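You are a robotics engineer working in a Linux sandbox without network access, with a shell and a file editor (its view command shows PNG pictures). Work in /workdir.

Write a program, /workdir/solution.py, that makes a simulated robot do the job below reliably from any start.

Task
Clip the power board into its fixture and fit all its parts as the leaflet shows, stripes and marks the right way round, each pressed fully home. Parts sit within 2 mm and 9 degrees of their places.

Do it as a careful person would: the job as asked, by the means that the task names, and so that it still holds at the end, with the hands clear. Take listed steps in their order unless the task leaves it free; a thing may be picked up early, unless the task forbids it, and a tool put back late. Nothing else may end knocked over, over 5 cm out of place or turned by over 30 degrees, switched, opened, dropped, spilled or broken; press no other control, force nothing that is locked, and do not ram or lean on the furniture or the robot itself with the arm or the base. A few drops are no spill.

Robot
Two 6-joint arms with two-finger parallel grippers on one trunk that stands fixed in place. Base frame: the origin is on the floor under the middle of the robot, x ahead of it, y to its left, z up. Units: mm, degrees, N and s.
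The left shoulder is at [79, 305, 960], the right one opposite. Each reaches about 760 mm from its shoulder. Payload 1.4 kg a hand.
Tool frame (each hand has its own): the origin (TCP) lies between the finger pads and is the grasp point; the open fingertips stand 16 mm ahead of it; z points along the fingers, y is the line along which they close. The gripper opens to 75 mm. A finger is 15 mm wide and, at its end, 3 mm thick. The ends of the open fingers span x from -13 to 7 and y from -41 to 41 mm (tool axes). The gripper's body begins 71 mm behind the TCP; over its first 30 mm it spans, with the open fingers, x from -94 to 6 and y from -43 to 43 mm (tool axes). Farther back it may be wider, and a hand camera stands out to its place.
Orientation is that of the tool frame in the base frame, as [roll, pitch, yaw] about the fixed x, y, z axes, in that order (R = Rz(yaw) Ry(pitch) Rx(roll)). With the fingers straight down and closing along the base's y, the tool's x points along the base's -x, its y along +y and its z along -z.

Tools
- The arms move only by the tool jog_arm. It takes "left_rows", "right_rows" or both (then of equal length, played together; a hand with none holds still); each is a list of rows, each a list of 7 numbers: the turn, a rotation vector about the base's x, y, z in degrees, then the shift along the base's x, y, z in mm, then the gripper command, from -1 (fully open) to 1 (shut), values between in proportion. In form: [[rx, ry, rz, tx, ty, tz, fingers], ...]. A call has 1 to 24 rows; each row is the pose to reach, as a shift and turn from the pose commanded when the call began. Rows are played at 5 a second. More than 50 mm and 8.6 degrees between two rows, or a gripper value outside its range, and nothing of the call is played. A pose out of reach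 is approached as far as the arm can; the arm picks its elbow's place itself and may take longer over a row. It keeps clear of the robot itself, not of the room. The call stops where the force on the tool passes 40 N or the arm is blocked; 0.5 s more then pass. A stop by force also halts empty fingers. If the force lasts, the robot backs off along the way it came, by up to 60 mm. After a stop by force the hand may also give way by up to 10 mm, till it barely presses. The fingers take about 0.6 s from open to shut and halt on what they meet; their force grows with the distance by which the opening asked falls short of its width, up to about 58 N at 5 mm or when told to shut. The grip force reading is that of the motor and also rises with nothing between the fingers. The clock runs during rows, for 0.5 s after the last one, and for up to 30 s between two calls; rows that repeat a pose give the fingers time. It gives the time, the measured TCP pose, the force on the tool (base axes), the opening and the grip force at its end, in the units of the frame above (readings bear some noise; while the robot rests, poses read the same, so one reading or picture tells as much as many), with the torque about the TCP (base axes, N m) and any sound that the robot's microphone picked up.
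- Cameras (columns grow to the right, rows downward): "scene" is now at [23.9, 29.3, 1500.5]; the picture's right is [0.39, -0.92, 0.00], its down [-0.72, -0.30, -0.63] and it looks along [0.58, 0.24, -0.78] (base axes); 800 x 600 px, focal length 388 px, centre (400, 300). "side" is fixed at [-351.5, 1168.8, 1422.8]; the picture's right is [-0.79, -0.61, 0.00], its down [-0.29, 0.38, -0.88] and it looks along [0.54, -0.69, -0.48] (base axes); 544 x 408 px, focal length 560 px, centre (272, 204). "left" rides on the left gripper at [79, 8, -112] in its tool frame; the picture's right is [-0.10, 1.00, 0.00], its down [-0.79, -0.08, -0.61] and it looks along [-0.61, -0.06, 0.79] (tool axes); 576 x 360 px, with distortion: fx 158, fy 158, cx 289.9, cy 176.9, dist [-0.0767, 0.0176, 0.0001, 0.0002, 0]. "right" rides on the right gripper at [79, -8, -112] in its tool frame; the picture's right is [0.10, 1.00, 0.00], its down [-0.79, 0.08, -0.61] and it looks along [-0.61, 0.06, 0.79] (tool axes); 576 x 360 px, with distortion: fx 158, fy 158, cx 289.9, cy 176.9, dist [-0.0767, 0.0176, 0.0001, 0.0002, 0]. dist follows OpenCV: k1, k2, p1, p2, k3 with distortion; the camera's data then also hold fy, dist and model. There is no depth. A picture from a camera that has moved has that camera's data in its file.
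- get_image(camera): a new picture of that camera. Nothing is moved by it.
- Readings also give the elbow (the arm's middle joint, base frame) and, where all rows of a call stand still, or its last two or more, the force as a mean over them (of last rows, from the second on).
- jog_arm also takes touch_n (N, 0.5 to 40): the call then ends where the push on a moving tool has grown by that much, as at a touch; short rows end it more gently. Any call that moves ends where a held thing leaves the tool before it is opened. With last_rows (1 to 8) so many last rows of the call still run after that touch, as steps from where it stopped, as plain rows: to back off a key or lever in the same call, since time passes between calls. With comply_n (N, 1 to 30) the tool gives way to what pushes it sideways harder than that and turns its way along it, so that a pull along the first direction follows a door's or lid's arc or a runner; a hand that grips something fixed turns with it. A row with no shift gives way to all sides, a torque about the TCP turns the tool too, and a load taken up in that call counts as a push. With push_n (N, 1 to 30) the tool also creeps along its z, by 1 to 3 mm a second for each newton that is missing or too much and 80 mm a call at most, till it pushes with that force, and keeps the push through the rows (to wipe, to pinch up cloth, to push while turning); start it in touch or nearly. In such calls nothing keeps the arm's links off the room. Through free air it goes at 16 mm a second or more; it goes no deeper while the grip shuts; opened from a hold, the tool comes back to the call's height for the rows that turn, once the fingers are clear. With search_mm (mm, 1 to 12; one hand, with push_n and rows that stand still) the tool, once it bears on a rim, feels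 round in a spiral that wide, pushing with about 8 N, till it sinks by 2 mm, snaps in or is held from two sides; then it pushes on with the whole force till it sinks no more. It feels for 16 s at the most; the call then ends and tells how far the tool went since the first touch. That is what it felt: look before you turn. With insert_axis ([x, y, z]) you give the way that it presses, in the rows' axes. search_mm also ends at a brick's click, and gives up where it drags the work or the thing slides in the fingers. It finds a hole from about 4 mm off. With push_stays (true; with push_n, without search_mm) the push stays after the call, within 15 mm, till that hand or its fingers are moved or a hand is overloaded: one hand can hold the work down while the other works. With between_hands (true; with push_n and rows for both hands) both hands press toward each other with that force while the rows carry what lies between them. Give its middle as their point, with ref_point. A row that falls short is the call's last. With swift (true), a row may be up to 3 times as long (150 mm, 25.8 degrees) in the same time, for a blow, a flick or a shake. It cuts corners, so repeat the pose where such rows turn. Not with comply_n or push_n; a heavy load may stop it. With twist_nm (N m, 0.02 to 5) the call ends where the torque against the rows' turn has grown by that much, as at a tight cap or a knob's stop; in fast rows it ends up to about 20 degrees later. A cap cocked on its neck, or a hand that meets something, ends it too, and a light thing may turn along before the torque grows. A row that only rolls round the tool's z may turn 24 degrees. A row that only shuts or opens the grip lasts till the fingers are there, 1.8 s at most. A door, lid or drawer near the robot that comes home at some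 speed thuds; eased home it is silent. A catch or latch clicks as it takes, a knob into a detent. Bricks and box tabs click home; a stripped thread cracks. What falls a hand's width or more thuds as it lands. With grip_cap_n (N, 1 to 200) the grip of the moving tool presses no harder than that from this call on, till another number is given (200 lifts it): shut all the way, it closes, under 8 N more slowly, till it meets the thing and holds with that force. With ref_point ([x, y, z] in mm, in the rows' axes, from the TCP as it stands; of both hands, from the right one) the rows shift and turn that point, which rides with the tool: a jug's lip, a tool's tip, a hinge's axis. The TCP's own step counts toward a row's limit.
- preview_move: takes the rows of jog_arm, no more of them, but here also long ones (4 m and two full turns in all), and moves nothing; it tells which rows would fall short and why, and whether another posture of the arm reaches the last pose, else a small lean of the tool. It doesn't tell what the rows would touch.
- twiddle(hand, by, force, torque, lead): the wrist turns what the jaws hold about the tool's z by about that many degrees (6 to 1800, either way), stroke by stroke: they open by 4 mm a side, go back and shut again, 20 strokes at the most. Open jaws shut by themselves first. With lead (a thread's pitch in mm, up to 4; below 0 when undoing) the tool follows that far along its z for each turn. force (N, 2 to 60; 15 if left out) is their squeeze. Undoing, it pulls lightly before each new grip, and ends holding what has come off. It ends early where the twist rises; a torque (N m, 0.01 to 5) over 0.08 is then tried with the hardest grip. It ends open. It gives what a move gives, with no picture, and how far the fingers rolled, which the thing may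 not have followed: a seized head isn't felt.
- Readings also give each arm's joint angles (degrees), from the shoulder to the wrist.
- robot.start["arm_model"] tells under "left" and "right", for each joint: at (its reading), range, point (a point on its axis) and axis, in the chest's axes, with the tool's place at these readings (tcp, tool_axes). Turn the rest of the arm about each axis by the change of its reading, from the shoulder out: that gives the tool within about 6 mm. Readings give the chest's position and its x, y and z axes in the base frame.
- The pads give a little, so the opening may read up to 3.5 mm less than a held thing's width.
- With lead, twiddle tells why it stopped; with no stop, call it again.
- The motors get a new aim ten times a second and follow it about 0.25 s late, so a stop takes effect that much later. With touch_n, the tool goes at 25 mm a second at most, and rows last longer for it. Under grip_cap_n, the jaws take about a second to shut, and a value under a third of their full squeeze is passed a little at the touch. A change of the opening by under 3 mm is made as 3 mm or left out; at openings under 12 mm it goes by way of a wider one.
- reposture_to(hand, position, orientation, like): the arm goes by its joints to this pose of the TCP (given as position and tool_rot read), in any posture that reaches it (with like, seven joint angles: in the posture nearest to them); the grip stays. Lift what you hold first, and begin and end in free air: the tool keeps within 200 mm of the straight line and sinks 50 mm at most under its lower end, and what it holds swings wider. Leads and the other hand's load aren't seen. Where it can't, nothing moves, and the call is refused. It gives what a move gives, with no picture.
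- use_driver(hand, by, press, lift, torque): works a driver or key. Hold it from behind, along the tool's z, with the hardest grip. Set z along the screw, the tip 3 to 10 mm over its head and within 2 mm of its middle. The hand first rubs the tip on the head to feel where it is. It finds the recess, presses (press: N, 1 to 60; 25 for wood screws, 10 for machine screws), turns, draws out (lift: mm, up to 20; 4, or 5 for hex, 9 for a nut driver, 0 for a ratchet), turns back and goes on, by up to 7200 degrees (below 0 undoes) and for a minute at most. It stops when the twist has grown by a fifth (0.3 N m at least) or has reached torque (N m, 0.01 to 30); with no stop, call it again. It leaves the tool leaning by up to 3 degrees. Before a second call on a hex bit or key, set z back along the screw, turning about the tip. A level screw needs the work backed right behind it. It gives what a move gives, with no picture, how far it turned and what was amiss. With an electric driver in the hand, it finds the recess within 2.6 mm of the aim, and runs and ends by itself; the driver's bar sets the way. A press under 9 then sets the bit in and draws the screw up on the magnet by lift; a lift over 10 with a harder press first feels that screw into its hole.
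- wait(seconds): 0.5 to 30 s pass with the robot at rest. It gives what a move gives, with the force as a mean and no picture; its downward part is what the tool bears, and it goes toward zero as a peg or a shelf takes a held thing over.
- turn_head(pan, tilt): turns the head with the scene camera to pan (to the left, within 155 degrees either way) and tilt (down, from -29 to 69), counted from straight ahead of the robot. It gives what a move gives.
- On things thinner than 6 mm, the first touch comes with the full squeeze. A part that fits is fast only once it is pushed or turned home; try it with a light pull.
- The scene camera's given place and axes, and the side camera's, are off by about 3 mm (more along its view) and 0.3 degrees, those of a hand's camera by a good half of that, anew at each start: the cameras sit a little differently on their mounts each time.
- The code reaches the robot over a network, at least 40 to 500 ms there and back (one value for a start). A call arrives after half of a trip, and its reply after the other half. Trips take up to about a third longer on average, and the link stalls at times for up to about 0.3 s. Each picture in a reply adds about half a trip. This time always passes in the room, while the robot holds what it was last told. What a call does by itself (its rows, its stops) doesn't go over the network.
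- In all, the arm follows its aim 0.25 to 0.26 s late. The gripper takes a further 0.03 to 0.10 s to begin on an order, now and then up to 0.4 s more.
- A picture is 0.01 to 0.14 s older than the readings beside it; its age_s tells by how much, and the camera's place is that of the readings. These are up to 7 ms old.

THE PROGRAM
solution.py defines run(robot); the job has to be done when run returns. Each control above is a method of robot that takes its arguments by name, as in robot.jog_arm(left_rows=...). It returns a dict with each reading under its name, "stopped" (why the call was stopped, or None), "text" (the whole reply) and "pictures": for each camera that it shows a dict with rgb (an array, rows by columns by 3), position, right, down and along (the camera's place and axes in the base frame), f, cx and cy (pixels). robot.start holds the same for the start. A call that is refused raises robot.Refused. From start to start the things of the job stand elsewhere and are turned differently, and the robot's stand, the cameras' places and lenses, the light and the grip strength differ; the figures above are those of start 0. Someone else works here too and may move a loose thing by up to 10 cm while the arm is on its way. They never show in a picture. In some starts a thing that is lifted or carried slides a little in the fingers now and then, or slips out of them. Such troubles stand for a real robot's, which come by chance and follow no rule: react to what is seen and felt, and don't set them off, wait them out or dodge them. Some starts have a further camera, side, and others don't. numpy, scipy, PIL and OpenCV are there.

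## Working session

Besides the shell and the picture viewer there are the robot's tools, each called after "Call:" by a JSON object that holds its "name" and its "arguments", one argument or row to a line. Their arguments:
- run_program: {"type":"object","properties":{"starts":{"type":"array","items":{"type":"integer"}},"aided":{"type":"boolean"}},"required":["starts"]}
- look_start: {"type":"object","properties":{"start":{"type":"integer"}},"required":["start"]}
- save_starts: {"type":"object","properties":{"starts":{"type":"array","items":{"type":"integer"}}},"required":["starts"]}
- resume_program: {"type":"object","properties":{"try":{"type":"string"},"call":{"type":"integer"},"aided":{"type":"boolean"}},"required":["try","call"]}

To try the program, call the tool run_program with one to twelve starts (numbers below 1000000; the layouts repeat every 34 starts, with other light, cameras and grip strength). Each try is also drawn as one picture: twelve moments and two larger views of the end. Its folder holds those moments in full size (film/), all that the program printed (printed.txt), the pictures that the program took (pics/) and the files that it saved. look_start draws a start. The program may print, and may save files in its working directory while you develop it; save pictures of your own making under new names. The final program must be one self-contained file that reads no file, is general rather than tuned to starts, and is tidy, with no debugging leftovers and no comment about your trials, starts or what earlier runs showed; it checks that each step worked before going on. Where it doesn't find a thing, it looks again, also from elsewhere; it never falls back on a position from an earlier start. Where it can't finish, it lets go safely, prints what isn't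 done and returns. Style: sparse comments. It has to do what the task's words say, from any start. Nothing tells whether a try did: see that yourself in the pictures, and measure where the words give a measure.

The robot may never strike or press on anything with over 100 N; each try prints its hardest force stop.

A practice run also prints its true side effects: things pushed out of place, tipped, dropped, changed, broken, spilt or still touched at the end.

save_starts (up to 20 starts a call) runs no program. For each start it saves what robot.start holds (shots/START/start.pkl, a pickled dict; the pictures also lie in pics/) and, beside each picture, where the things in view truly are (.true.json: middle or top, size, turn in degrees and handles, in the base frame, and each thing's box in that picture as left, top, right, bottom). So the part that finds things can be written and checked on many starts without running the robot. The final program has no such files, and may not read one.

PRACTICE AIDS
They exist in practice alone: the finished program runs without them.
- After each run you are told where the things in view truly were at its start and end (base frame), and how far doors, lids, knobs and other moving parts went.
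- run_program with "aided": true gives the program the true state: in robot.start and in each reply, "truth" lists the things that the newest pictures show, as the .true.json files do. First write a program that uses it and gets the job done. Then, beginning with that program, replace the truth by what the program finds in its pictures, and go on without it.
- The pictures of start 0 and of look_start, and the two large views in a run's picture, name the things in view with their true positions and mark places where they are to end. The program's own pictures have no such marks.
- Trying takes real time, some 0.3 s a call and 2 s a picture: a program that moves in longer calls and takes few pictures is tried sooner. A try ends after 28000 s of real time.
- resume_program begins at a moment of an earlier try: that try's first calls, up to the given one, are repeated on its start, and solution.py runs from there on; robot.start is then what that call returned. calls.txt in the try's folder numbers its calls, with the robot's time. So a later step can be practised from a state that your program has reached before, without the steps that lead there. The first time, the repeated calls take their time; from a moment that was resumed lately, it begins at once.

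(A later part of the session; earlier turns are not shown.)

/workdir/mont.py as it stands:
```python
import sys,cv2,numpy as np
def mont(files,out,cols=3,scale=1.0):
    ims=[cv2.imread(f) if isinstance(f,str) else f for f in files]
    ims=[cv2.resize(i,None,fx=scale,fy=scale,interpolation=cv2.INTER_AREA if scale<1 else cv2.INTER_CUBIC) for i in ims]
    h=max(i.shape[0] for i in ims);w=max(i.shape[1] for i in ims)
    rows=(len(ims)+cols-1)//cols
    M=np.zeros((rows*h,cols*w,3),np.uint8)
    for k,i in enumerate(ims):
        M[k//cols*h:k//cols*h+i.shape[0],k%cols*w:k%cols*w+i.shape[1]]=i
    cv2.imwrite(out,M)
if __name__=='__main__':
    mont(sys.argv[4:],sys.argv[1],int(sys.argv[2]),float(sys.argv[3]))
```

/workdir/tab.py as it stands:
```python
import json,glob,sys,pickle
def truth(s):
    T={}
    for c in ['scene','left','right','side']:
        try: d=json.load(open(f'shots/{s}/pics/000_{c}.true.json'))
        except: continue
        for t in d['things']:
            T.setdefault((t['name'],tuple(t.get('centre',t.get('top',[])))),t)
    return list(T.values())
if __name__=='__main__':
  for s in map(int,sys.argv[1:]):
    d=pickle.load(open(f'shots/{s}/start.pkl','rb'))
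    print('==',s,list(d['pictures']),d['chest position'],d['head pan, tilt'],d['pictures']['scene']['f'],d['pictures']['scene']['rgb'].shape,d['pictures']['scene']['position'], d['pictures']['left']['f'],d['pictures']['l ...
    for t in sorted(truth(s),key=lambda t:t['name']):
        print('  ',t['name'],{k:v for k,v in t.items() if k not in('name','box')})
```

View /workdir/v/m.png

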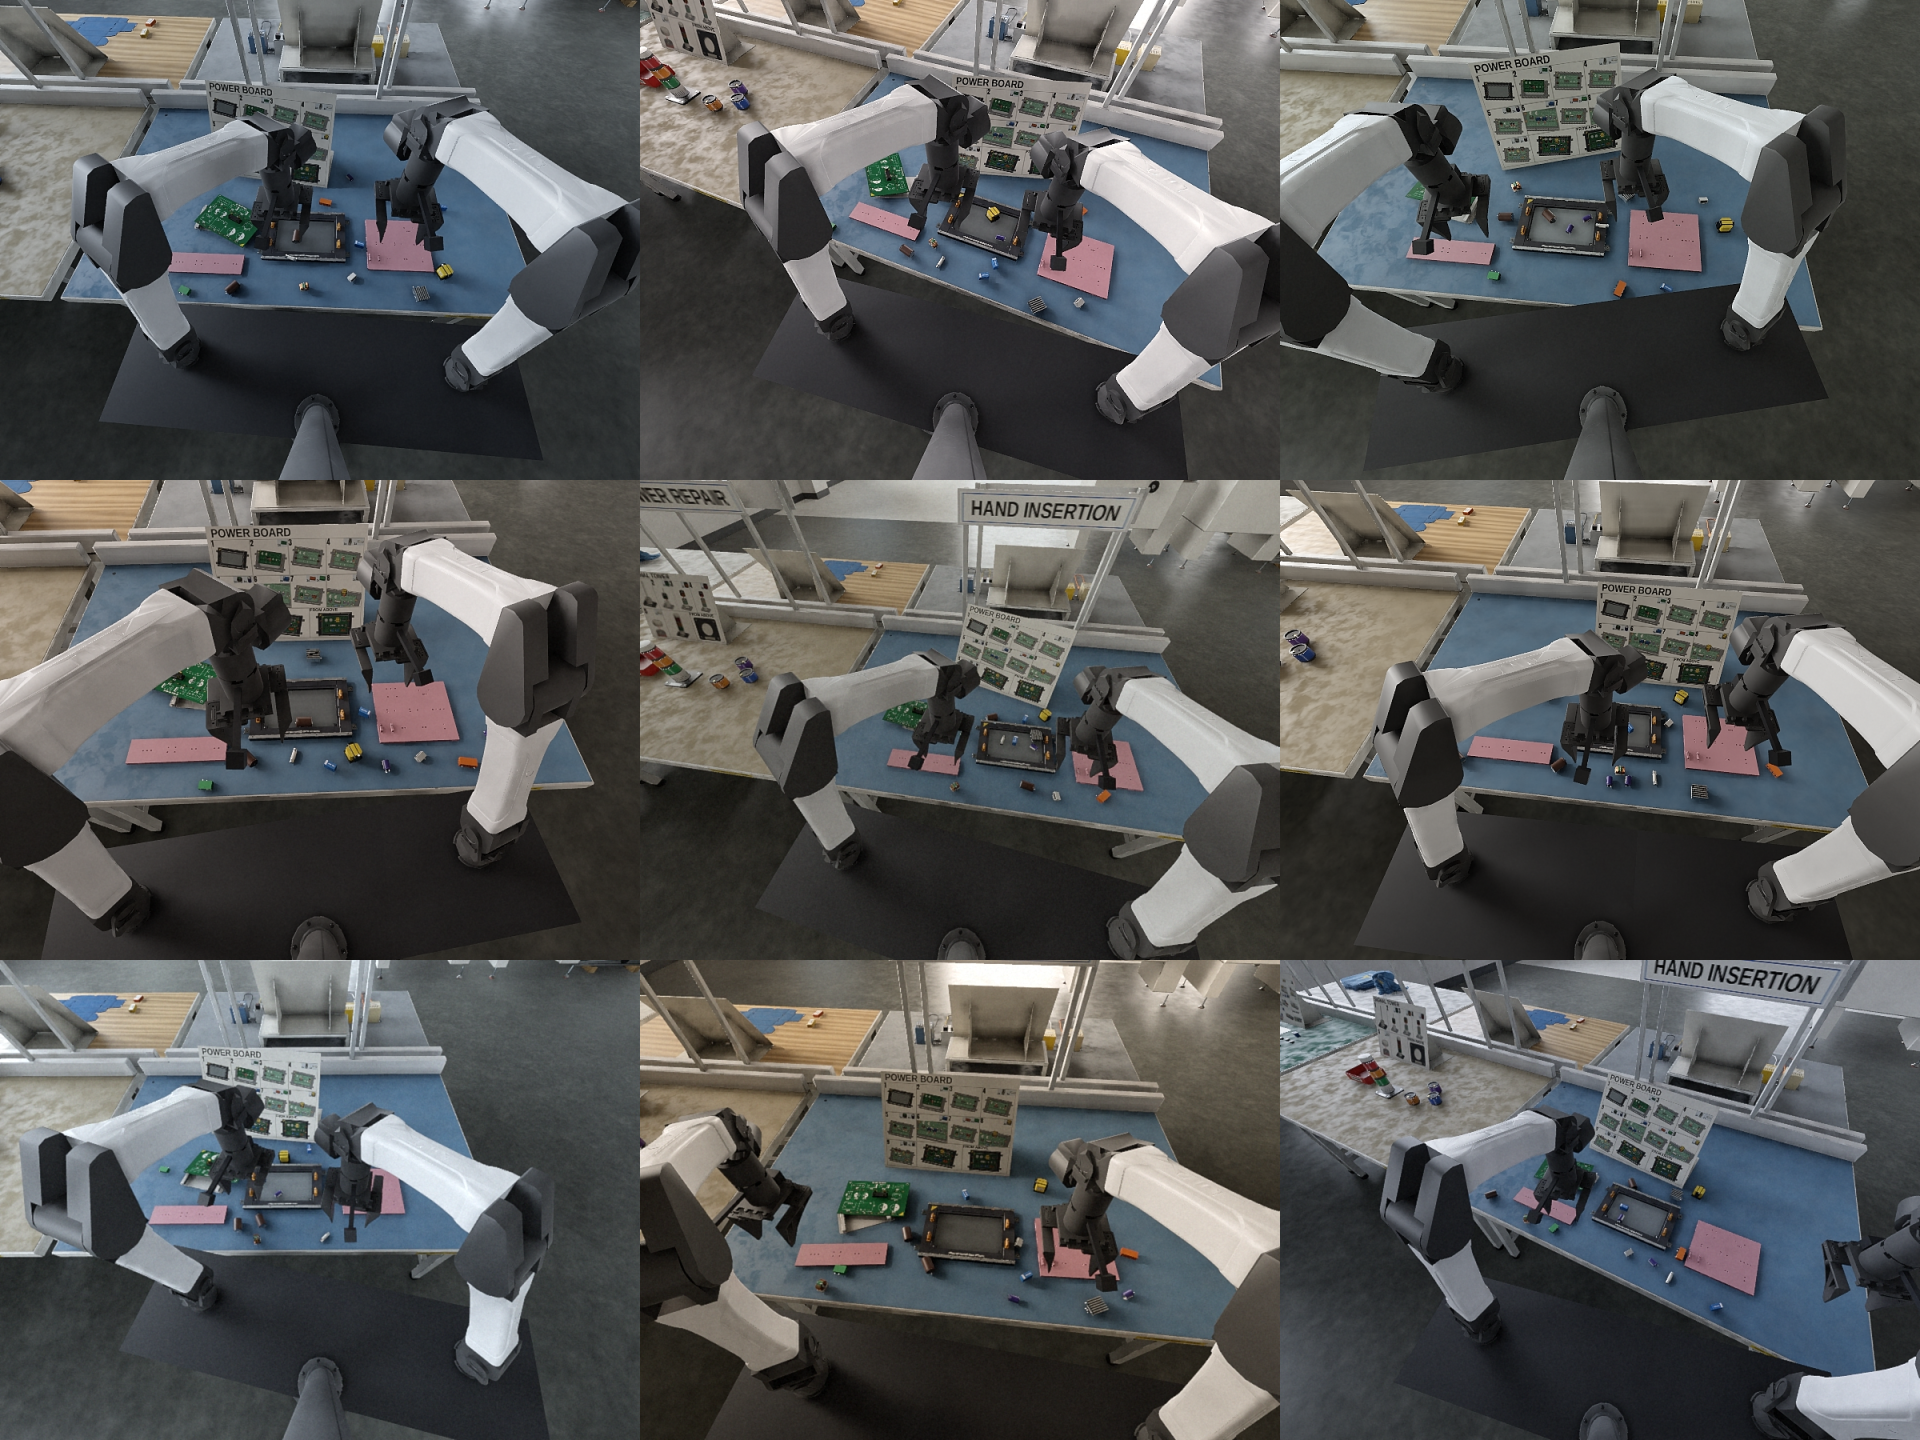

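```bash
cd /workdir; python3 - <<'E'
from tab import truth
import collections,pickle
D=collections.defaultdict(list)
for s in range(34):
    for t in truth(s): D[t['name']].append((s,t))
for n,l in D.items():
    print('##',n,len(l), l[0][1].get('size'))
    if 'clip' in n: 
        print('  '.join(f"{s}:({t['pivot'][0]:.0f},{t['pivot'][1]:.0f})" for s,t in l)); continue
    print('  '.join(f"{s}:({t['centre'][0]:.0f},{t['centre'][1]:.0f},{t['centre'][2]:.0f})"+(f"y{t['yaw']:.0f}" if 'board' in n and 'relay' not in n or 'plate' in n else '')+f"t{t.get('tilt')}" for s,t in l))
for s in range(40):
    d=pickle.load(open(f'shots/{s}/start.pkl','rb'))
    print(s,'side' in d['pictures'],d['pictures']['scene']['f'],end='; ')
E
```

```text
## power board 34 [200.0, 130.0, 21.0]
0:(473,584,763)y-154t7  1:(641,305,763)y50t11  2:(473,330,767)y65t0  3:(589,427,765)y32t10  4:(605,404,766)y-110t10  5:(619,277,767)y-119t4  6:(561,343,766)y91t7  7:(637,318,767)y-96t0  8:(499,489,764)y-91t12  9:(547,376,767)y97t0  10:(641,328,767)y-94t0  11:(460,534,763)y89t11  12:(517,380,762)y48t6  13:(715,42,765)y77t13  14:(528,434,767)y-60t0  15:(607,344,765)y58t7  16:(720,242,767)y-144t0  17:(608,369,764)y-36t7  18:(492,273,767)y171t0  19:(577,229,766)y-14t11  20:(484,397,766)y94t6  21:(544,402,767)y101t0  22:(479,396,767)y-81t0  23:(561,473,763)y-179t7  24:(548,269,766)y-100t6  25:(342,422,756)y46t3  26:(615,329,764)y-84t12  27:(481,308,763)y36t7  28:(378,325,766)y29t2  29:(526,346,762)y-176t6  30:(585,559,764)y-93t12  31:(583,443,766)y-155t8  32:(617,394,763)y0t6  33:(462,464,765)y-19t9
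## signal header 34 [14.0, 24.0, 20.0]
0:(611,58,746)t70  1:(251,-128,746)t70  2:(305,-77,746)t70  3:(287,-270,746)t70  4:(460,-381,746)t70  5:(285,-306,746)t70  6:(368,-201,746)t70  7:(509,-159,746)t70  8:(437,74,748)t91  9:(469,-73,746)t70  10:(371,21,746)t70  11:(345,-175,746)t70  12:(712,-151,746)t70  13:(403,-430,746)t70  14:(545,-21,746)t70  15:(420,-438,746)t70  16:(511,-256,746)t70  17:(605,-150,746)t70  18:(362,-146,746)t70  19:(226,-336,746)t70  20:(353,-59,746)t70  21:(406,-309,746)t70  22:(468,61,748)t70  23:(423,-83,746)t70  24:(471,-248,754)t0  25:(334,-520,746)t70  26:(531,157,748)t70  27:(499,-337,746)t70  28:(206,93,746)t70  29:(547,-200,747)t90  30:(675,-37,746)t70  31:(682,-290,746)t70  32:(344,-405,746)t70  33:(602,42,746)t70
## small capacitor 68 [16.0, 16.0, 30.0]
0:(463,198,749)t90  0:(657,-78,748)t90  1:(327,-495,748)t90  1:(565,-225,748)t90  2:(694,-66,748)t90  2:(608,-194,748)t90  3:(435,-20,749)t90  3:(565,-189,748)t90  4:(443,-20,749)t90  4:(415,34,749)t90  5:(321,-498,748)t90  5:(275,-216,748)t90  6:(562,-204,748)t90  6:(526,-120,749)t90  7:(304,9,748)t90  7:(310,-42,748)t90  8:(429,242,749)t90  8:(615,-12,748)t90  9:(309,-65,748)t90  9:(370,-350,748)t90  10:(487,73,749)t90  10:(358,-59,748)t90  11:(285,-23,748)t90  11:(572,61,748)t90  12:(491,-29,749)t90  12:(479,-123,748)t90  13:(358,-185,748)t90  13:(258,-425,748)t90  14:(417,107,749)t90  14:(502,-220,748)t90  15:(245,-371,748)t90  15:(497,-131,748)t90  16:(451,-243,748)t90  16:(396,-78,748)t90  17:(217,-422,748)t90  17:(251,-343,748)t90  18:(435,35,749)t90  18:(335,-290,748)t90  19:(316,-192,748)t90  19:(315,-91,748)t90  20:(627,-139,748)t90  20:(327,-16,748)t90  21:(372,-31,748)t90  21:(605,-161,759)t0  22:(620,-186,748)t90  22:(631,-46,748)t90  23:(446,145,749)t90  23:(463,-247,748)t90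  24:(684,-143,748)t90  24:(639,-121,748)t90  25:(344,-216,748)t90  25:(558,-238,748)t90  26:(706,-103,748)t90  26:(417,-131,748)t90  27:(600,-171,748)t90  27:(639,94,748)t90  28:(248,-5,748)t90  28:(272,-65,748)t90  29:(474,-114,748)t90  29:(340,0,748)t90  30:(679,104,748)t90  30:(360,-280,748)t90  31:(380,-52,748)t90  31:(554,-437,748)t90  32:(292,-277,748)t90  32:(455,-392,748)t90  33:(489,-143,748)t90  33:(665,-193,748)t90
## board relay 68 [29.0, 13.0, 26.0]
0:(504,203,754)t0  0:(394,-172,753)t0  1:(522,-321,753)t0  1:(410,-136,756)t7  2:(412,-99,753)t0  2:(576,-382,753)t0  3:(342,-17,753)t0  3:(296,7,753)t0  4:(199,-202,753)t0  4:(484,-227,753)t0  5:(427,-195,753)t0  5:(295,-81,753)t0  6:(532,-49,754)t0  6:(639,-75,753)t0  7:(626,-321,753)t0  7:(479,-36,754)t0  8:(468,316,754)t0  8:(638,185,753)t0  9:(369,-95,753)t0  9:(607,102,753)t0  10:(531,70,754)t0  10:(271,-240,753)t0  11:(308,90,753)t0  11:(426,144,754)t0  12:(402,-291,753)t0  12:(539,-15,748)t90  13:(228,-669,753)t0  13:(210,-429,753)t0  14:(505,-86,753)t0  14:(210,-25,753)t0  15:(280,-35,753)t0  15:(538,-186,753)t0  16:(572,-452,753)t0  16:(568,-281,753)t0  17:(574,-304,753)t0  17:(525,-223,753)t0  18:(490,-113,753)t0  18:(354,-74,753)t0  19:(293,-430,753)t0  19:(545,-413,753)t0  20:(301,-98,753)t0  20:(451,97,754)t0  21:(510,55,754)t0  21:(604,-355,753)t0  22:(656,-131,753)t0  22:(416,30,748)t90  23:(496,43,754)t0  23:(327,74,753)t0  24:(365,-41,753)t0  24:(523,-32,754)t0  25:(254,-392,753)t0  25:(213,-187,753)t0  26:(440,-36,753)t0  26:(693,-303,753)t0  27:(469,-418,753)t0  27:(431,-94,753)t0  28:(223,130,753)t0  28:(556,-171,753)t0  29:(330,-93,753)t0  29:(615,-97,753)t0  30:(409,-87,753)t0  30:(482,12,753)t0  31:(381,-130,753)t0  31:(379,-173,753)t0  32:(616,-31,753)t0  32:(244,-174,753)t0  33:(328,-211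,753)t0  33:(684,-303,753)t0
## ring choke 34 [26.0, 18.0, 33.0]
0:(261,592,758)t10  1:(371,81,756)t0  2:(260,61,756)t0  3:(362,179,756)t0  4:(581,189,756)t0  5:(438,152,756)t0  6:(315,112,756)t0  7:(337,-17,756)t0  8:(255,260,756)t0  9:(256,413,756)t0  10:(402,380,756)t0  11:(536,329,756)t0  12:(292,25,756)t0  13:(347,-262,756)t0  14:(211,374,756)t0  15:(465,175,756)t0  16:(393,206,756)t0  17:(318,232,756)t0  18:(505,121,758)t0  19:(521,-65,759)t6  20:(345,341,756)t0  21:(401,37,756)t0  22:(393,307,756)t0  23:(539,134,759)t12  24:(343,410,756)t0  25:(568,-4,756)t0  26:(359,63,756)t0  27:(268,-27,756)t0  28:(301,443,758)t11  29:(394,331,756)t0  30:(416,614,756)t0  31:(499,98,750)t94  32:(606,133,756)t0  33:(348,112,756)t0
## transformer 34 [42.0, 35.0, 38.0]
0:(502,-254,759)t0  1:(321,-22,759)t0  2:(337,-352,759)t0  3:(509,22,760)t0  4:(359,-411,759)t0  5:(319,-142,759)t0  6:(673,-147,759)t0  7:(607,-198,759)t0  8:(580,265,759)t0  9:(680,-126,759)t0  10:(662,-180,759)t0  11:(637,-216,759)t0  12:(653,60,759)t0  13:(280,-300,759)t0  14:(244,45,759)t0  15:(573,-130,759)t0  16:(658,-448,759)t0  17:(280,-301,760)t6  18:(609,11,759)t0  19:(291,-158,759)t0  20:(491,-46,759)t0  21:(764,-194,759)t0  22:(261,94,759)t0  23:(653,-25,759)t0  24:(607,-380,762)t1  25:(241,-45,759)t0  26:(487,-238,760)t7  27:(323,-371,759)t0  28:(420,96,760)t0  29:(434,-7,760)t0  30:(720,-126,759)t0  31:(498,54,760)t0  32:(574,-244,759)t0  33:(347,-153,759)t0
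## three-way terminal 34 [30.0, 14.0, 24.0]
0:(284,354,747)t90  1:(633,-29,747)t90  2:(224,409,747)t90  3:(336,513,747)t90  4:(299,253,747)t90  5:(299,214,747)t90  6:(525,138,747)t90  7:(512,496,747)t90  8:(445,678,747)t90  9:(305,389,747)t90  10:(397,283,747)t90  11:(155,577,747)t90  12:(610,181,747)t90  13:(480,39,747)t90  14:(302,531,747)t90  15:(247,97,747)t90  16:(383,21,747)t90  17:(331,23,747)t90  18:(360,414,747)t90  19:(418,464,747)t90  20:(229,576,747)t90  21:(371,103,747)t90  22:(329,425,747)t90  23:(332,152,747)t90  24:(354,193,756)t0  25:(210,141,747)t90  26:(304,271,747)t90  27:(220,494,747)t90  28:(191,347,747)t90  29:(354,198,747)t90  30:(524,342,747)t90  31:(343,485,747)t90  32:(407,416,747)t90  33:(263,415,747)t90
## four-way terminal 34 [40.0, 14.0, 24.0]
0:(343,62,747)t90  1:(507,-134,749)t98  2:(573,20,747)t90  3:(610,-257,747)t90  4:(217,-79,747)t90  5:(252,-413,747)t90  6:(405,-337,747)t90  7:(387,-448,747)t90  8:(539,73,747)t90  9:(484,-369,747)t90  10:(409,-134,747)t90  11:(570,-62,748)t98  12:(352,-235,747)t90  13:(565,-575,747)t90  14:(349,-67,749)t114  15:(198,-418,747)t90  16:(306,-206,747)t90  17:(442,-216,747)t90  18:(640,-263,747)t90  19:(568,-161,747)t90  20:(297,-230,747)t90  21:(693,-236,747)t90  22:(355,-206,747)t90  23:(369,-267,747)t90  24:(377,-130,747)t90  25:(256,-281,747)t90  26:(394,5,747)t90  27:(290,-221,747)t90  28:(544,-3,747)t90  29:(294,-139,747)t90  30:(373,50,747)t90  31:(385,-394,747)t90  32:(286,-88,747)t90  33:(355,-391,747)t90
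## large capacitor 68 [25.0, 25.0, 46.0]
0:(221,641,752)t90  0:(235,473,752)t90  1:(322,125,752)t90  1:(463,-36,754)t90  2:(430,102,754)t90  2:(243,272,752)t90  3:(553,226,752)t90  3:(320,254,752)t90  4:(479,225,752)t90  4:(465,94,754)t90  5:(344,109,752)t90  5:(426,-33,754)t90  6:(623,46,752)t90  6:(376,-110,752)t90  7:(338,449,752)t90  7:(342,153,752)t90  8:(320,272,752)t90  8:(292,338,752)t90  9:(437,241,752)t90  9:(356,161,752)t90  10:(467,553,752)t90  10:(646,59,752)t90  11:(317,462,752)t90  11:(184,330,752)t90  12:(356,-2,752)t90  12:(403,-132,752)t90  13:(541,-311,754)t90  13:(440,-61,752)t90  14:(386,119,754)t90  14:(227,528,752)t90  15:(419,-7,754)t90  15:(310,187,752)t90  16:(579,42,752)t90  16:(431,352,752)t90  17:(274,-38,752)t90  17:(296,126,752)t90  18:(360,73,752)t90  18:(654,390,752)t90  19:(302,-15,752)t90  19:(469,56,754)t90  20:(276,12,752)t90  20:(433,168,754)t90  21:(314,172,752)t90  21:(280,260,752)t90  22:(328,82,752)t90  22:(462,177,754)t90  23:(255,379,752)t90  23:(484,141,754)t90  24:(417,559,752)t90  24:(509,34,754)t90  25:(436,48,754)t90  25:(267,-202,752)t90  26:(418,587,752)t90  26:(349,169,752)t90  27:(261,126,752)t90  27:(565,105,752)t90  28:(218,221,752)t90  28:(550,166,752)t90  29:(463,63,754)t90  29:(269,177,752)t90  30:(446,496,752)t90  30:(367,242,752)t90  31:(348,62,752)t90  31:(653,12,752)t90  32:(437,67,754)t90  32:(286,40,752)t90  33:(487,-18,754)t90  33:(358,-76,752)t90
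## finned regulator 34 [34.0, 23.0, 44.0]
0:(671,148,751)t90  1:(214,-460,751)t90  2:(268,-275,751)t90  3:(252,-155,751)t90  4:(508,-148,751)t90  5:(640,-94,751)t90  6:(570,-121,754)t86  7:(297,-233,751)t90  8:(727,20,751)t90  9:(322,-263,751)t90  10:(635,-105,751)t90  11:(619,-37,751)t90  12:(669,-96,751)t90  13:(512,-356,754)t90  14:(593,-193,751)t90  15:(216,-188,751)t90  16:(460,-146,754)t86  17:(599,-404,751)t90  18:(355,-233,751)t90  19:(454,-435,752)t98  20:(639,27,751)t90  21:(451,-314,751)t90  22:(627,38,751)t90  23:(351,4,751)t90  24:(385,-334,751)t90  25:(633,-273,751)t90  26:(573,-319,751)t90  27:(595,-98,751)t90  28:(476,-331,751)t90  29:(592,-268,751)t90  30:(508,105,754)t96  31:(652,-152,751)t90  32:(583,-135,751)t90  33:(534,-421,751)t90
## cartridge fuse 34 [38.0, 10.0, 10.0]
0:(530,198,746)t150  1:(194,-394,745)t0  2:(347,111,761)t0  3:(311,142,745)t0  4:(407,-60,757)t0  5:(340,3,745)t0  6:(531,-7,746)t0  7:(330,-114,745)t0  8:(307,59,745)t0  9:(495,-292,754)t0  10:(324,-111,745)t0  11:(579,118,745)t0  12:(659,-367,745)t0  13:(624,-359,745)t0  14:(444,24,746)t0  15:(387,-108,753)t25  16:(251,-463,745)t0  17:(270,-229,745)t0  18:(501,-219,754)t0  19:(570,-229,745)t0  20:(585,87,745)t0  21:(435,-66,745)t0  22:(467,110,746)t0  23:(440,216,757)t0  24:(356,58,745)t0  25:(399,-281,754)t0  26:(571,85,747)t134  27:(461,157,746)t150  28:(248,-180,745)t0  29:(365,-142,745)t0  30:(515,-289,745)t0  31:(493,-159,745)t18  32:(348,-106,745)t0  33:(364,-263,745)t0
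## narrow kitting plate 9 [240.0, 64.0, 9.0]
0:(325,504,744)y-79t0  6:(379,239,744)y-84t0  9:(352,402,744)y-79t0  10:(479,344,744)y-102t0  16:(485,230,744)y-104t0  23:(341,381,744)y-81t0  24:(354,232,744)y-93t0  30:(369,469,744)y-82t0  31:(365,313,744)y-84t0
## front left swing clip 23 None
0:(444,328)  2:(405,185)  4:(427,169)  7:(454,106)  8:(414,334)  10:(518,135)  11:(377,231)  12:(437,150)  14:(371,195)  16:(516,20)  17:(439,68)  18:(428,160)  19:(471,87)  20:(384,225)  21:(469,193)  22:(391,207)  24:(473,146)  25:(362,91)  26:(480,232)  28:(362,211)  29:(429,141)  30:(477,287)  33:(451,132)
## front right swing clip 21 None
1:(417,-168)  2:(412,-33)  3:(437,-65)  4:(378,-44)  5:(433,-137)  6:(504,-164)  7:(451,-111)  9:(460,-38)  13:(426,-361)  15:(378,-74)  17:(406,-148)  19:(436,-128)  20:(416,9)  21:(508,-22)  23:(486,-15)  25:(378,-127)  26:(530,20)  27:(425,-37)  31:(491,-90)  32:(414,-72)  33:(478,-84)
## back right swing clip 5 None
1:(471,-182)  3:(492,-72)  5:(488,-143)  27:(481,-31)  32:(470,-72)
## back left swing clip 8 None
8:(469,346)  11:(431,245)  12:(492,161)  14:(427,196)  18:(483,169)  22:(446,218)  28:(418,216)  29:(485,142)
## wide kitting plate 2 [200.0, 180.0, 18.0]
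13:(331,-531,749)y-118t0  15:(350,-263,749)y-101t0
0 True 388.0; 1 True 316.5; 2 True 326.2; 3 True 332.1; 4 True 350.2; 5 True 407.8; 6 True 307.6; 7 True 356.6; 8 True 316.6; 9 True 380.6; 10 True 319.6; 11 True 407.3; 12 True 344.8; 13 True 339.1; 14 True 378.5; 15 True 406.4; 16 True 352.5; 17 True 392.4; 18 True 357.4; 19 True 369.9; 20 True 397.7; 21 True 310.1; 22 True 298.9; 23 True 325.6; 24 True 390.5; 25 True 306.8; 26 True 349.7; 27 True 299.4; 28 True 321.5; 29 True 360.1; 30 True 359.0; 31 True 325.9; 32 True 334.4; 33 True 375.9; 34 True 341.2; 35 True 363.6; 36 True 363.2; 37 True 333.5; 38 True 378.4; 39 True 331.0; 
```

```bash
cd /workdir; cat > geo.py <<'E'
import numpy as np,cv2,json
from scipy.spatial.transform import Rotation as Rot
def ray(c,u,v):
    x,y=(u-c['cx'])/c['f'],(v-c['cy'])/c['f']
    if 'dist' in c:
        p=cv2.undistortPoints(np.array([[[u,v]]],float),np.array([[c['f'],0,c['cx']],[0,c['f'],c['cy']],[0,0,1]]),np.array(c['dist'],float)); x,y=p[0,0]
    return x*np.array(c['right'])+y*np.array(c['down'])+np.array(c['along'])
def onz(c,u,v,z):
    d=ray(c,u,v);p=np.array(c['position']);return p+d*(z-p[2])/d[2]
E
python3 - <<'E'
from geo import *
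c=json.load(open('shots/0/pics/000_scene.json'))
for u,v in [(340,258),(497,267),(328,352),(445,370),(345,295),(455,302)]: print(onz(c,u,v,745))
im=cv2.imread('shots/0/pics/000_scene.png')
cv2.imwrite('v/a.png',cv2.resize(im[120:450,300:650],None,fx=4,fy=4,interpolation=cv2.INTER_CUBIC))
E
```

```text
[655.78410532 472.19532487 745.        ]
[788.53781377  67.98084734 745.        ]
[381.93944181 355.44613443 745.        ]
[440.74689422  97.64098458 745.        ]
[544.63178278 398.13467778 745.        ]
[630.39134346 135.27433438 745.        ]
```

View /workdir/v/a.png

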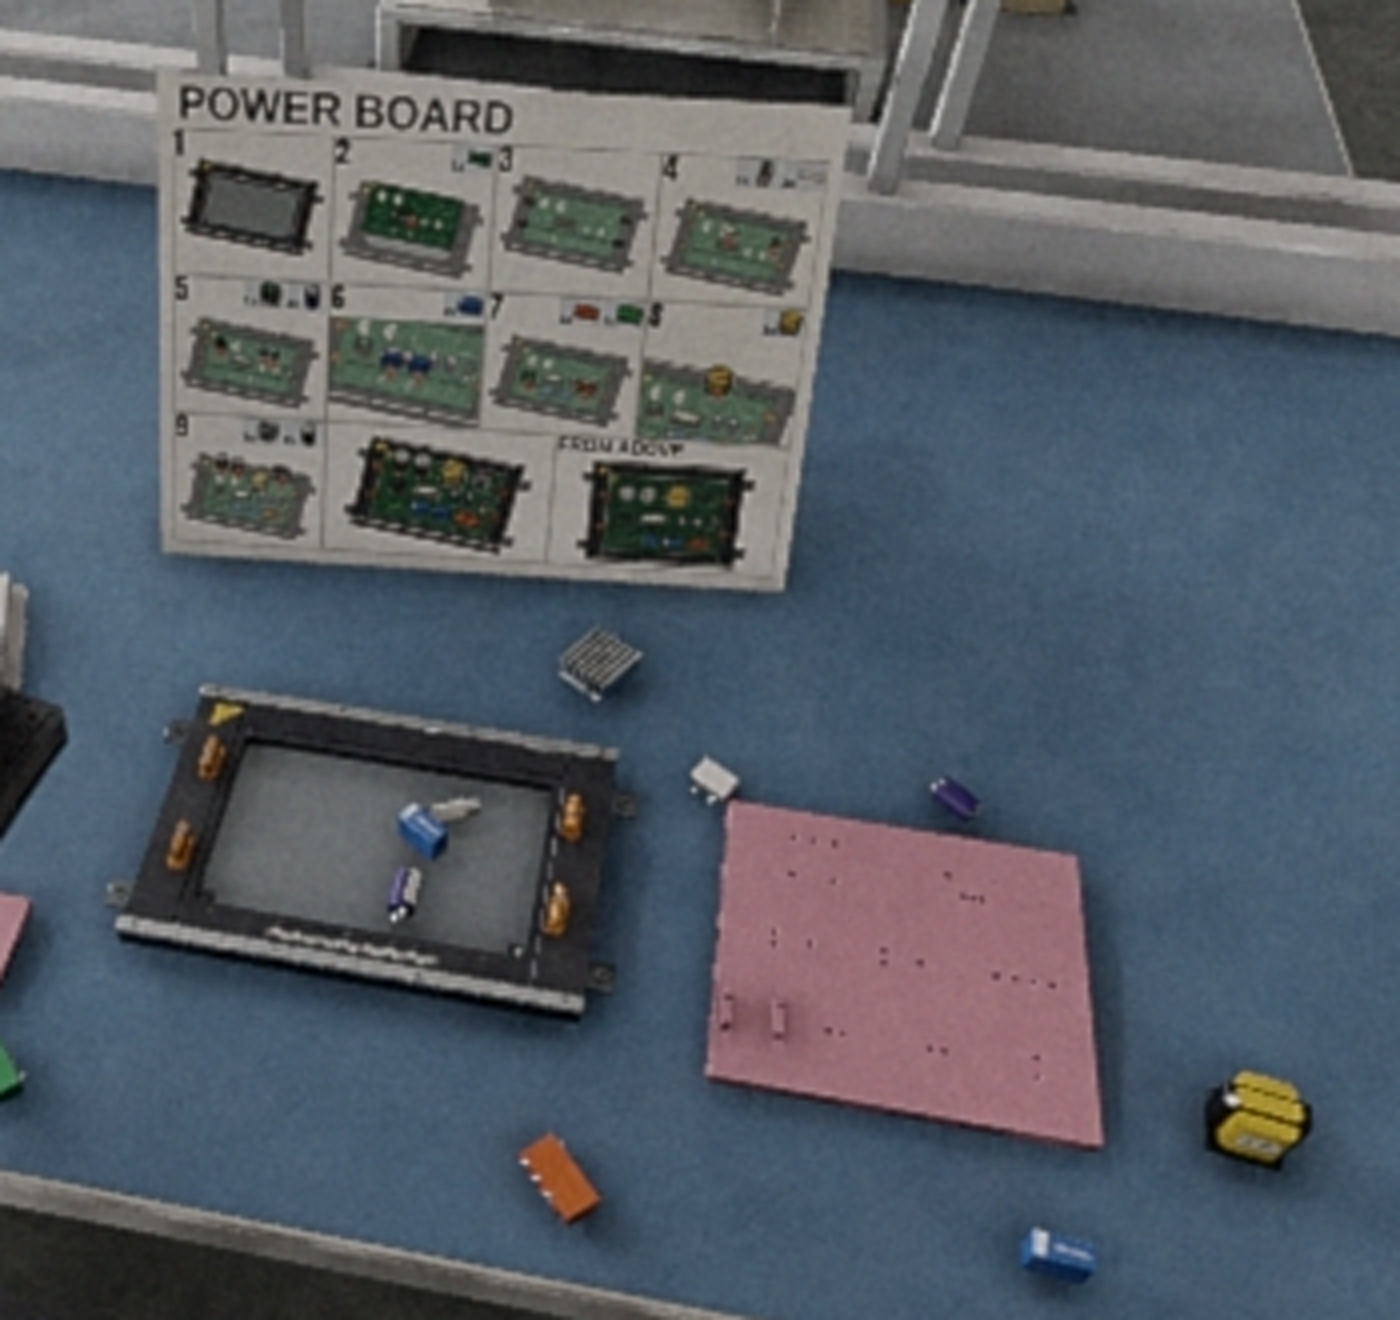

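```bash
cd /workdir; cat > solution.py <<'E'
import numpy as np, time, os, json
from scipy.spatial.transform import Rotation as Rot
def RR(rpy): return Rot.from_euler('xyz',rpy,degrees=True).as_matrix()
def run(robot):
    print(os.getcwd(), os.listdir('.'))
    try:
        import geo; print('import ok')
    except Exception as e: print(e)
    print([m for m in dir(robot) if not m.startswith('_')])
    s=robot.start
    print(json.dumps(s.get('truth'))[:600])
    cmd={h:(np.array(s[h+'_position'],float),RR(s[h+'_tool_rot'])) for h in('left','right')}
    def go(h,p,R,g=-1):
        p0,R0=cmd[h]; rv=Rot.from_matrix(R@R0.T).as_rotvec(degrees=True); d=np.array(p)-p0
        n=int(max(1,np.ceil(np.linalg.norm(d)/30),np.ceil(np.linalg.norm(rv)/7)))
        rows=[[*(rv*k/n),*(d*k/n),g] for k in range(1,n+1)]
        t=time.time()
        r=robot.jog_arm(**{h+'_rows':[[float(x) for x in q] for q in rows]})
        cmd[h]=(np.array(p,float),R)
        print(h,p,'->',r[h+'_position'],r[h+'_tool_rot'],r['stopped'],list(r.get('pictures',{})),time.time()-t)
        return r
    r=go('left',[250,560,1000],RR([180,0,180]))
    print(r['text'])
    r=go('right',[250,-500,1000],RR([180,0,180]))
    t=time.time(); r=robot.get_image(camera='scene'); print(time.time()-t, r['text'], list(r))
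    for p,rpy in [([520,260,900],[180,0,180]),([520,260,820],[180,0,180]),([600,290,950],[180,30,180]),([660,250,930],[180,45,180]),([660,380,930],[180,45,180]),([660,300,1000],[180,45,180]),([520,400,950],[180,0,180]),([500,590,880],[180,0,180]),([520,590,820],[180,0,180]),([330,600,830],[180,0,180]),([330,420,830],[180,0,180])]:
        go('left',p,RR(rpy)); t=time.time(); r=robot.get_image(camera='left'); print(time.time()-t)
    print(r['text']); print(json.dumps(r.get('truth')))
E
```

```text
(no output)
```

Call:
{"name": "run_program", "arguments": {
  "starts": [0],
  "aided": true
}}

```text
start 0: the program ran to its end; ended at 28 s after 25 calls; force stops 0; side effects: none; picture: runs/004_start0/film.png
truly, at the start (base frame, mm): power board middle [473.0, 584.0, 763.0], turned -154.0 degrees; signal header middle [611.0, 58.0, 746.0], turned -21.0 degrees; small capacitor middle [463.0, 198.0, 749.0], turned 99.0 degrees; small capacitor middle [657.0, -78.0, 748.0], turned 151.0 degrees; board relay middle [504.0, 203.0, 754.0], turned -111.0 degrees; board relay middle [394.0, -172.0, 753.0], turned -86.0 degrees; ring choke middle [261.0, 592.0, 758.0], turned -173.0 degrees; transformer middle [502.0, -254.0, 759.0], turned -86.0 degrees; three-way terminal middle [284.0, 354.0, 747.0], turned -124.0 degrees; four-way terminal middle [343.0, 62.0, 747.0], turned -125.0 degrees; large capacitor middle [221.0, 641.0, 752.0], turned 151.0 degrees; large capacitor middle [235.0, 473.0, 752.0], turned 72.0 degrees; finned regulator middle [671.0, 148.0, 751.0], turned -112.0 degrees; cartridge fuse middle [530.0, 198.0, 746.0], turned -50.0 degrees; narrow kitting plate middle [325.0, 504.0, 744.0], turned -79.0 degrees; front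 left swing clip middle [441.0, 327.0, 759.0], turned to 0.0 degrees (shut 0.0, open 90.0)
truly, at the end (base frame, mm): power board middle [473.0, 584.0, 763.0], turned -154.0 degrees; signal header middle [611.0, 58.0, 746.0], turned -21.0 degrees; small capacitor middle [463.0, 198.0, 749.0], turned 99.0 degrees; small capacitor middle [657.0, -78.0, 748.0], turned 151.0 degrees; board relay middle [504.0, 203.0, 754.0], turned -111.0 degrees; board relay middle [394.0, -172.0, 753.0], turned -86.0 degrees; ring choke middle [261.0, 592.0, 758.0], turned -173.0 degrees; transformer middle [502.0, -254.0, 759.0], turned -86.0 degrees; three-way terminal middle [284.0, 354.0, 747.0], turned -124.0 degrees; four-way terminal middle [343.0, 62.0, 747.0], turned -125.0 degrees; large capacitor middle [221.0, 641.0, 752.0], turned 151.0 degrees; large capacitor middle [235.0, 473.0, 752.0], turned 72.0 degrees; finned regulator middle [671.0, 148.0, 751.0], turned -112.0 degrees; cartridge fuse middle [530.0, 198.0, 746.0], turned -50.0 degrees; front left swing clip middle [441.0, 327.0, 759.0], turned to 0.0 degrees (shut 0.0, open 90.0); back left swing clip middle [503.0, 340.0, 759.0], turned to 0.0 degrees (shut 0.0, open 90.0)
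truly, parts that move: front left swing clip turns from 0 (shut) to 90 (open) degrees: 0 at the start, 0 to 0 on the way, 0 at the end; back left swing clip turns from 0 (shut) to 90 (open) degrees: 0 at the start, 0 to 0 on the way, 0 at the end
7487487793
0.9914071559906006
taken
[{"name": "power board", "centre": [473.0, 584.0, 763.0], "size": [200.0, 130.0, 21.0], "yaw": -154.0, "tilt": 7, "foot_top_z": [744.0, 782.0]}, {"name": "signal header", "centre": [611.0, 58.0, 746.0], "size": [14.0, 24.0, 20.0], "yaw": -21.0, "tilt": 70, "foot_top_z": [736.0, 756.0]}, {"name": "small capacitor", "centre": [463.0, 198.0, 749.0], "size": [16.0, 16.0, 30.0], "yaw": 99.0, "tilt": 90, "foot_top_z": [738.0, 760.0]}, {"name": "small capacitor", "centre": [657.0, -78.0, 748.0], "size": [16.0, 16.0, 30.0], "yaw": 151.0, "tilt": 90, "foot_top_z": [740.0, 756.0]}, {"name": "board relay", "centre": [504.0, 203.0, 754.0], "size": [29.0, 13.0, 26.0], "yaw": -111.0, "tilt": 0, "foot_top_z": [741.0, 767.0]}, {"name": "board relay", "centre": [394.0, -172.0, 753.0], "size": [29.0, 13.0, 26.0], "yaw": -86.0, "tilt": 0, "foot_top_z": [740.0, 765.0]}, {"name": "ring choke", "centre": [261.0, 592.0, 758.0], "size": [26.0, 18.0, 33.0], "yaw": -173.0, "tilt": 10, "foot_top_z": [739.0, 776.0]}, {"name": "transformer", "centre": [502.0, -254.0, 759.0], "size": [42.0, 35.0, 38.0], "yaw": -86.0, "tilt": 0, "foot_top_z": [740.0, 777.0]}, {"name": "three-way terminal", "centre": [284.0, 354.0, 747.0], "size": [30.0, 14.0, 24.0], "yaw": -124.0, "tilt": 90, "foot_top_z": [740.0, 754.0]}, {"name": "four-way terminal", "centre": [343.0, 62.0, 747.0], "size": [40.0, 14.0, 24.0], "yaw": -125.0, "tilt": 90, "foot_top_z": [740.0, 754.0]}, {"name": "large capacitor", "centre": [221.0, 641.0, 752.0], "size": [25.0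, 25.0, 46.0], "yaw": 151.0, "tilt": 90, "foot_top_z": [740.0, 765.0]}, {"name": "large capacitor", "centre": [235.0, 473.0, 752.0], "size": [25.0, 25.0, 46.0], "yaw": 72.0, "tilt": 90, "foot_top_z": [740.0, 765.0]}, {"name": "finned regulator", "centre": [671.0, 148.0, 751.0], "size": [34.0, 23.0, 44.0], "yaw": -112.0, "tilt": 90, "foot_top_z": [740.0, 763.0]}, {"name": "cartridge fuse", "centre": [530.0, 198.0, 746.0], "size": [38.0, 10.0, 10.0], "yaw": -50.0, "tilt": 150, "foot_top_z": [740.0, 753.0]}, {"name": "front left swing clip", "centre": [441.0, 327.0, 759.0], "handles": [[440.0, 327.0, 762.0]], "moves": "turns", "axis": [0.0, 0.0, 1.0], "pivot": [444.0, 328.0, 752.0], "now": 0.0, "shut_open": [0.0, 90.0]}, {"name": "back left swing clip", "centre": [503.0, 340.0, 759.0], "handles": [[503.0, 340.0, 762.0]], "moves": "turns", "axis": [0.0, 0.0, -1.0], "pivot": [499.0, 339.0, 752.0], "now": 0.0, "shut_open": [0.0, 90.0]}]
```

```bash
cd /workdir; ls -R runs/004_start0 | head -80; cut -c1-400 runs/004_start0/printed.txt | head -120; cat runs/004_start0/calls.txt | cut -c1-200
```

```text
runs/004_start0:
calls.txt
film
film.png
pics
printed.txt
solution.py

runs/004_start0/film:
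00_0s.png
01_4s.png
02_4s.png
03_9s.png
04_9s.png
05_15s.png
06_15s.png
07_22s.png
08_22s.png
09_28s.png
10_28s.png
11_28s.png

runs/004_start0/pics:
000_left.json
000_left.png
000_right.json
000_right.png
000_scene.json
000_scene.png
000_side.json
000_side.png
003_scene.json
003_scene.png
005_left.json
005_left.png
008_left.json
008_left.png
010_left.json
010_left.png
012_left.json
012_left.png
015_left.json
015_left.png
017_left.json
017_left.png
019_left.json
019_left.png
022_left.json
022_left.png
024_left.json
024_left.png
026_left.json
026_left.png
029_left.json
029_left.png
/workdir/runs/004_start0 ['.link', 'solution.py', 'printed.txt', 'pics']
No module named 'geo'
['Refused', 'start']
[{"name": "power board", "centre": [473.0, 584.0, 763.0], "size": [200.0, 130.0, 21.0], "yaw": -154.0, "tilt": 7, "foot_top_z": [744.0, 782.0]}, {"name": "signal header", "centre": [611.0, 58.0, 746.0], "size": [14.0, 24.0, 20.0], "yaw": -21.0, "tilt": 70, "foot_top_z": [736.0, 756.0]}, {"name": "small capacitor", "centre": [463.0, 198.0, 749.0], "size": [16.0, 16.0, 30.0], "yaw": 99.0, "tilt": 90
left [250, 560, 1000] -> [249.4, 558.7, 1000.7] [179.3, -0.3, 179.8] None [] 1.9476759433746338
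t: 2.1
left_position: [249.4, 558.7, 1000.7]
left_tool_rot: [179.3, -0.3, 179.8]
left_force: [-1.5, -2.0, -2.0]
left_torque: [0.03, -0.05, 0.04]
left_finger_gap: 75.0
left_grasp_force: 0.1
left_joint angles: [-47.6, 16.8, 0.0, 80.6, 82.3, 90.7, -47.8]
left_elbow: [125.0, 370.8, 1213.0]
right_position: [315.4, -348.9, 953.1]
right_tool_rot: [-179.4, -0.8, 179.9]
right_force: [0.1, 0.1, 0.6]
right_torque: [0.01, 0.02, -0.02]
right_finger_gap: 75.0
right_grasp_force: 0.1
right_joint angles: [-8.9, 7.8, 0.0, 102.5, 70.4, 90.7, -8.8]
right_elbow: [115.0, -308.9, 1222.0]
left joints allow a turn about the tool's z of: [70.0, -170.0]
chest position: [0.2, -0.0, 960.0]
chest axes: [[1.0, 0.0, 0.0], [0.0, 1.0, 0.0], [0.0, 0.0, 1.0]]
head pan, tilt: [22.8, 51.2]
right [250, -500, 1000] -> [249.5, -499.1, 1000.5] [-179.5, -0.2, -179.9] None [] 1.3917691707611084
0.9472179412841797 taken ['stopped', 'text', 'taken', 'truth', 'pictures']
left [520, 260, 900] -> [516.0, 269.5, 901.0] [-180.0, 1.3, 179.7] None [] 2.5775749683380127
0.8442568778991699
left [520, 260, 820] -> [510.6, 269.6, 815.3] [179.9, -0.6, 179.7] None [] 1.0820066928863525
0.9644505977630615
left [600, 290, 950] -> [589.6, 294.7, 939.9] [-179.9, 28.5, -179.9] None [] 1.4503452777862549
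0.7757902145385742
left [660, 250, 930] -> [652.7, 258.1, 938.7] [-179.9, 45.7, 179.8] None [] 1.4603753089904785
0.8429312705993652
left [660, 380, 930] -> [651.9, 386.6, 937.5] [179.7, 45.9, -179.9] None [] 1.8990838527679443
0.9143385887145996
left [660, 300, 1000] -> [652.6, 309.1, 1007.9] [-180.0, 46.0, 179.8] None [] 1.9486091136932373
0.8084297180175781
left [520, 400, 950] -> [591.6, 349.8, 983.9] [179.8, 26.6, -179.9] None [] 1.9718525409698486
0.7774827480316162
left [500, 590, 880] -> [570.0, 530.8, 915.2] [179.5, 26.0, -180.0] None [] 2.3695037364959717
0.9927072525024414
left [520, 590, 820] -> [588.9, 534.7, 860.0] [179.5, 26.3, 179.8] None [] 1.7144129276275635
0.7660319805145264
left [330, 600, 830] -> [398.8, 539.3, 856.9] [-179.5, 24.7, -179.7] None [] 2.310335159301758
0.7724487781524658
left [330, 420, 830] -> [399.2, 360.2, 858.8] [-179.6, 25.1, 179.9] None [] 2.1345057487487793
0.9914071559906006
taken
[{"name": "power board", "centre": [473.0, 584.0, 763.0], "size": [200.0, 130.0, 21.0], "yaw": -154.0, "tilt": 7, "foot_top_z": [744.0, 782.0]}, {"name": "signal header", "centre": [611.0, 58.0, 746.0], "size": [14.0, 24.0, 20.0], "yaw": -21.0, "tilt": 70, "foot_top_z": [736.0, 756.0]}, {"name": "small capacitor", "centre": [463.0, 198.0, 749.0], "size": [16.0, 16.0, 30.0], "yaw": 99.0, "tilt": 90
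1 2.1 s jog_arm
2 4.0 s jog_arm
3 4.2 s get_image
4 7.8 s jog_arm
5 8.0 s get_image
6 9.4 s jog_arm
7 9.6 s get_image
8 11.6 s jog_arm
9 11.8 s get_image
10 13.3 s jog_arm
11 13.5 s get_image
12 15.3 s jog_arm
13 15.5 s get_image
14 17.1 s jog_arm
15 17.3 s get_image
16 19.1 s jog_arm
17 19.3 s get_image
18 21.5 s jog_arm
19 21.7 s get_image
20 23.4 s jog_arm
21 23.6 s get_image
22 25.8 s jog_arm
23 26.0 s get_image
24 28.0 s jog_arm
25 28.2 s get_image
```

View /workdir/runs/004_start0/film.png

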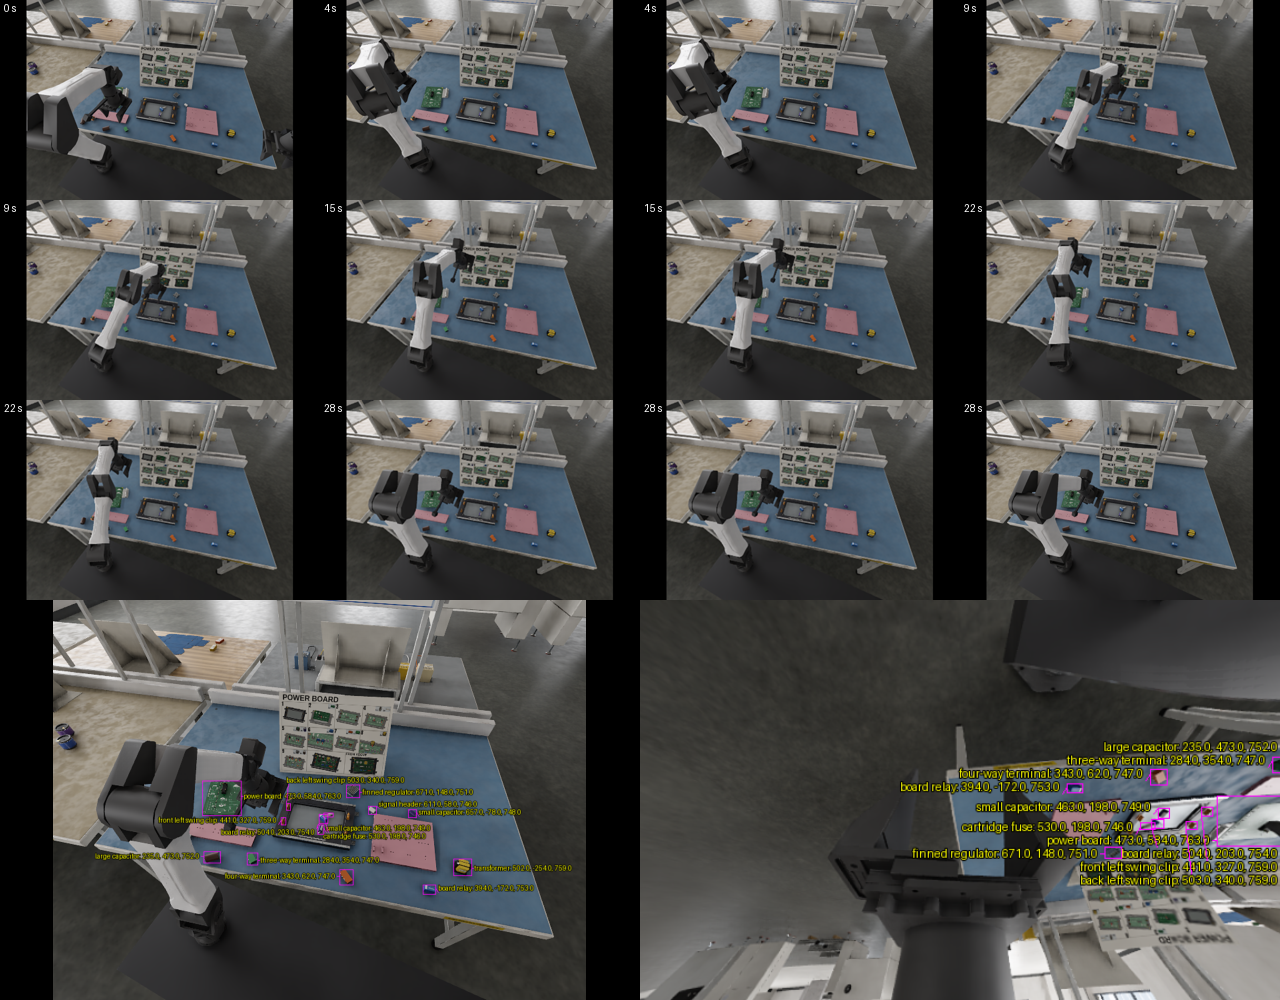

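```bash
cd /workdir; cat > rot.py <<'E'
import sys,cv2
from mont import mont
mont([cv2.imread(f)[::-1,::-1].copy() for f in sys.argv[4:]],sys.argv[1],int(sys.argv[2]),float(sys.argv[3]))
E
P=runs/004_start0/pics; python3 rot.py v/m.png 2 1.7 $P/005_left.png $P/008_left.png $P/012_left.png $P/015_left.png $P/022_left.png $P/026_left.png
```

```text
(no output)
```

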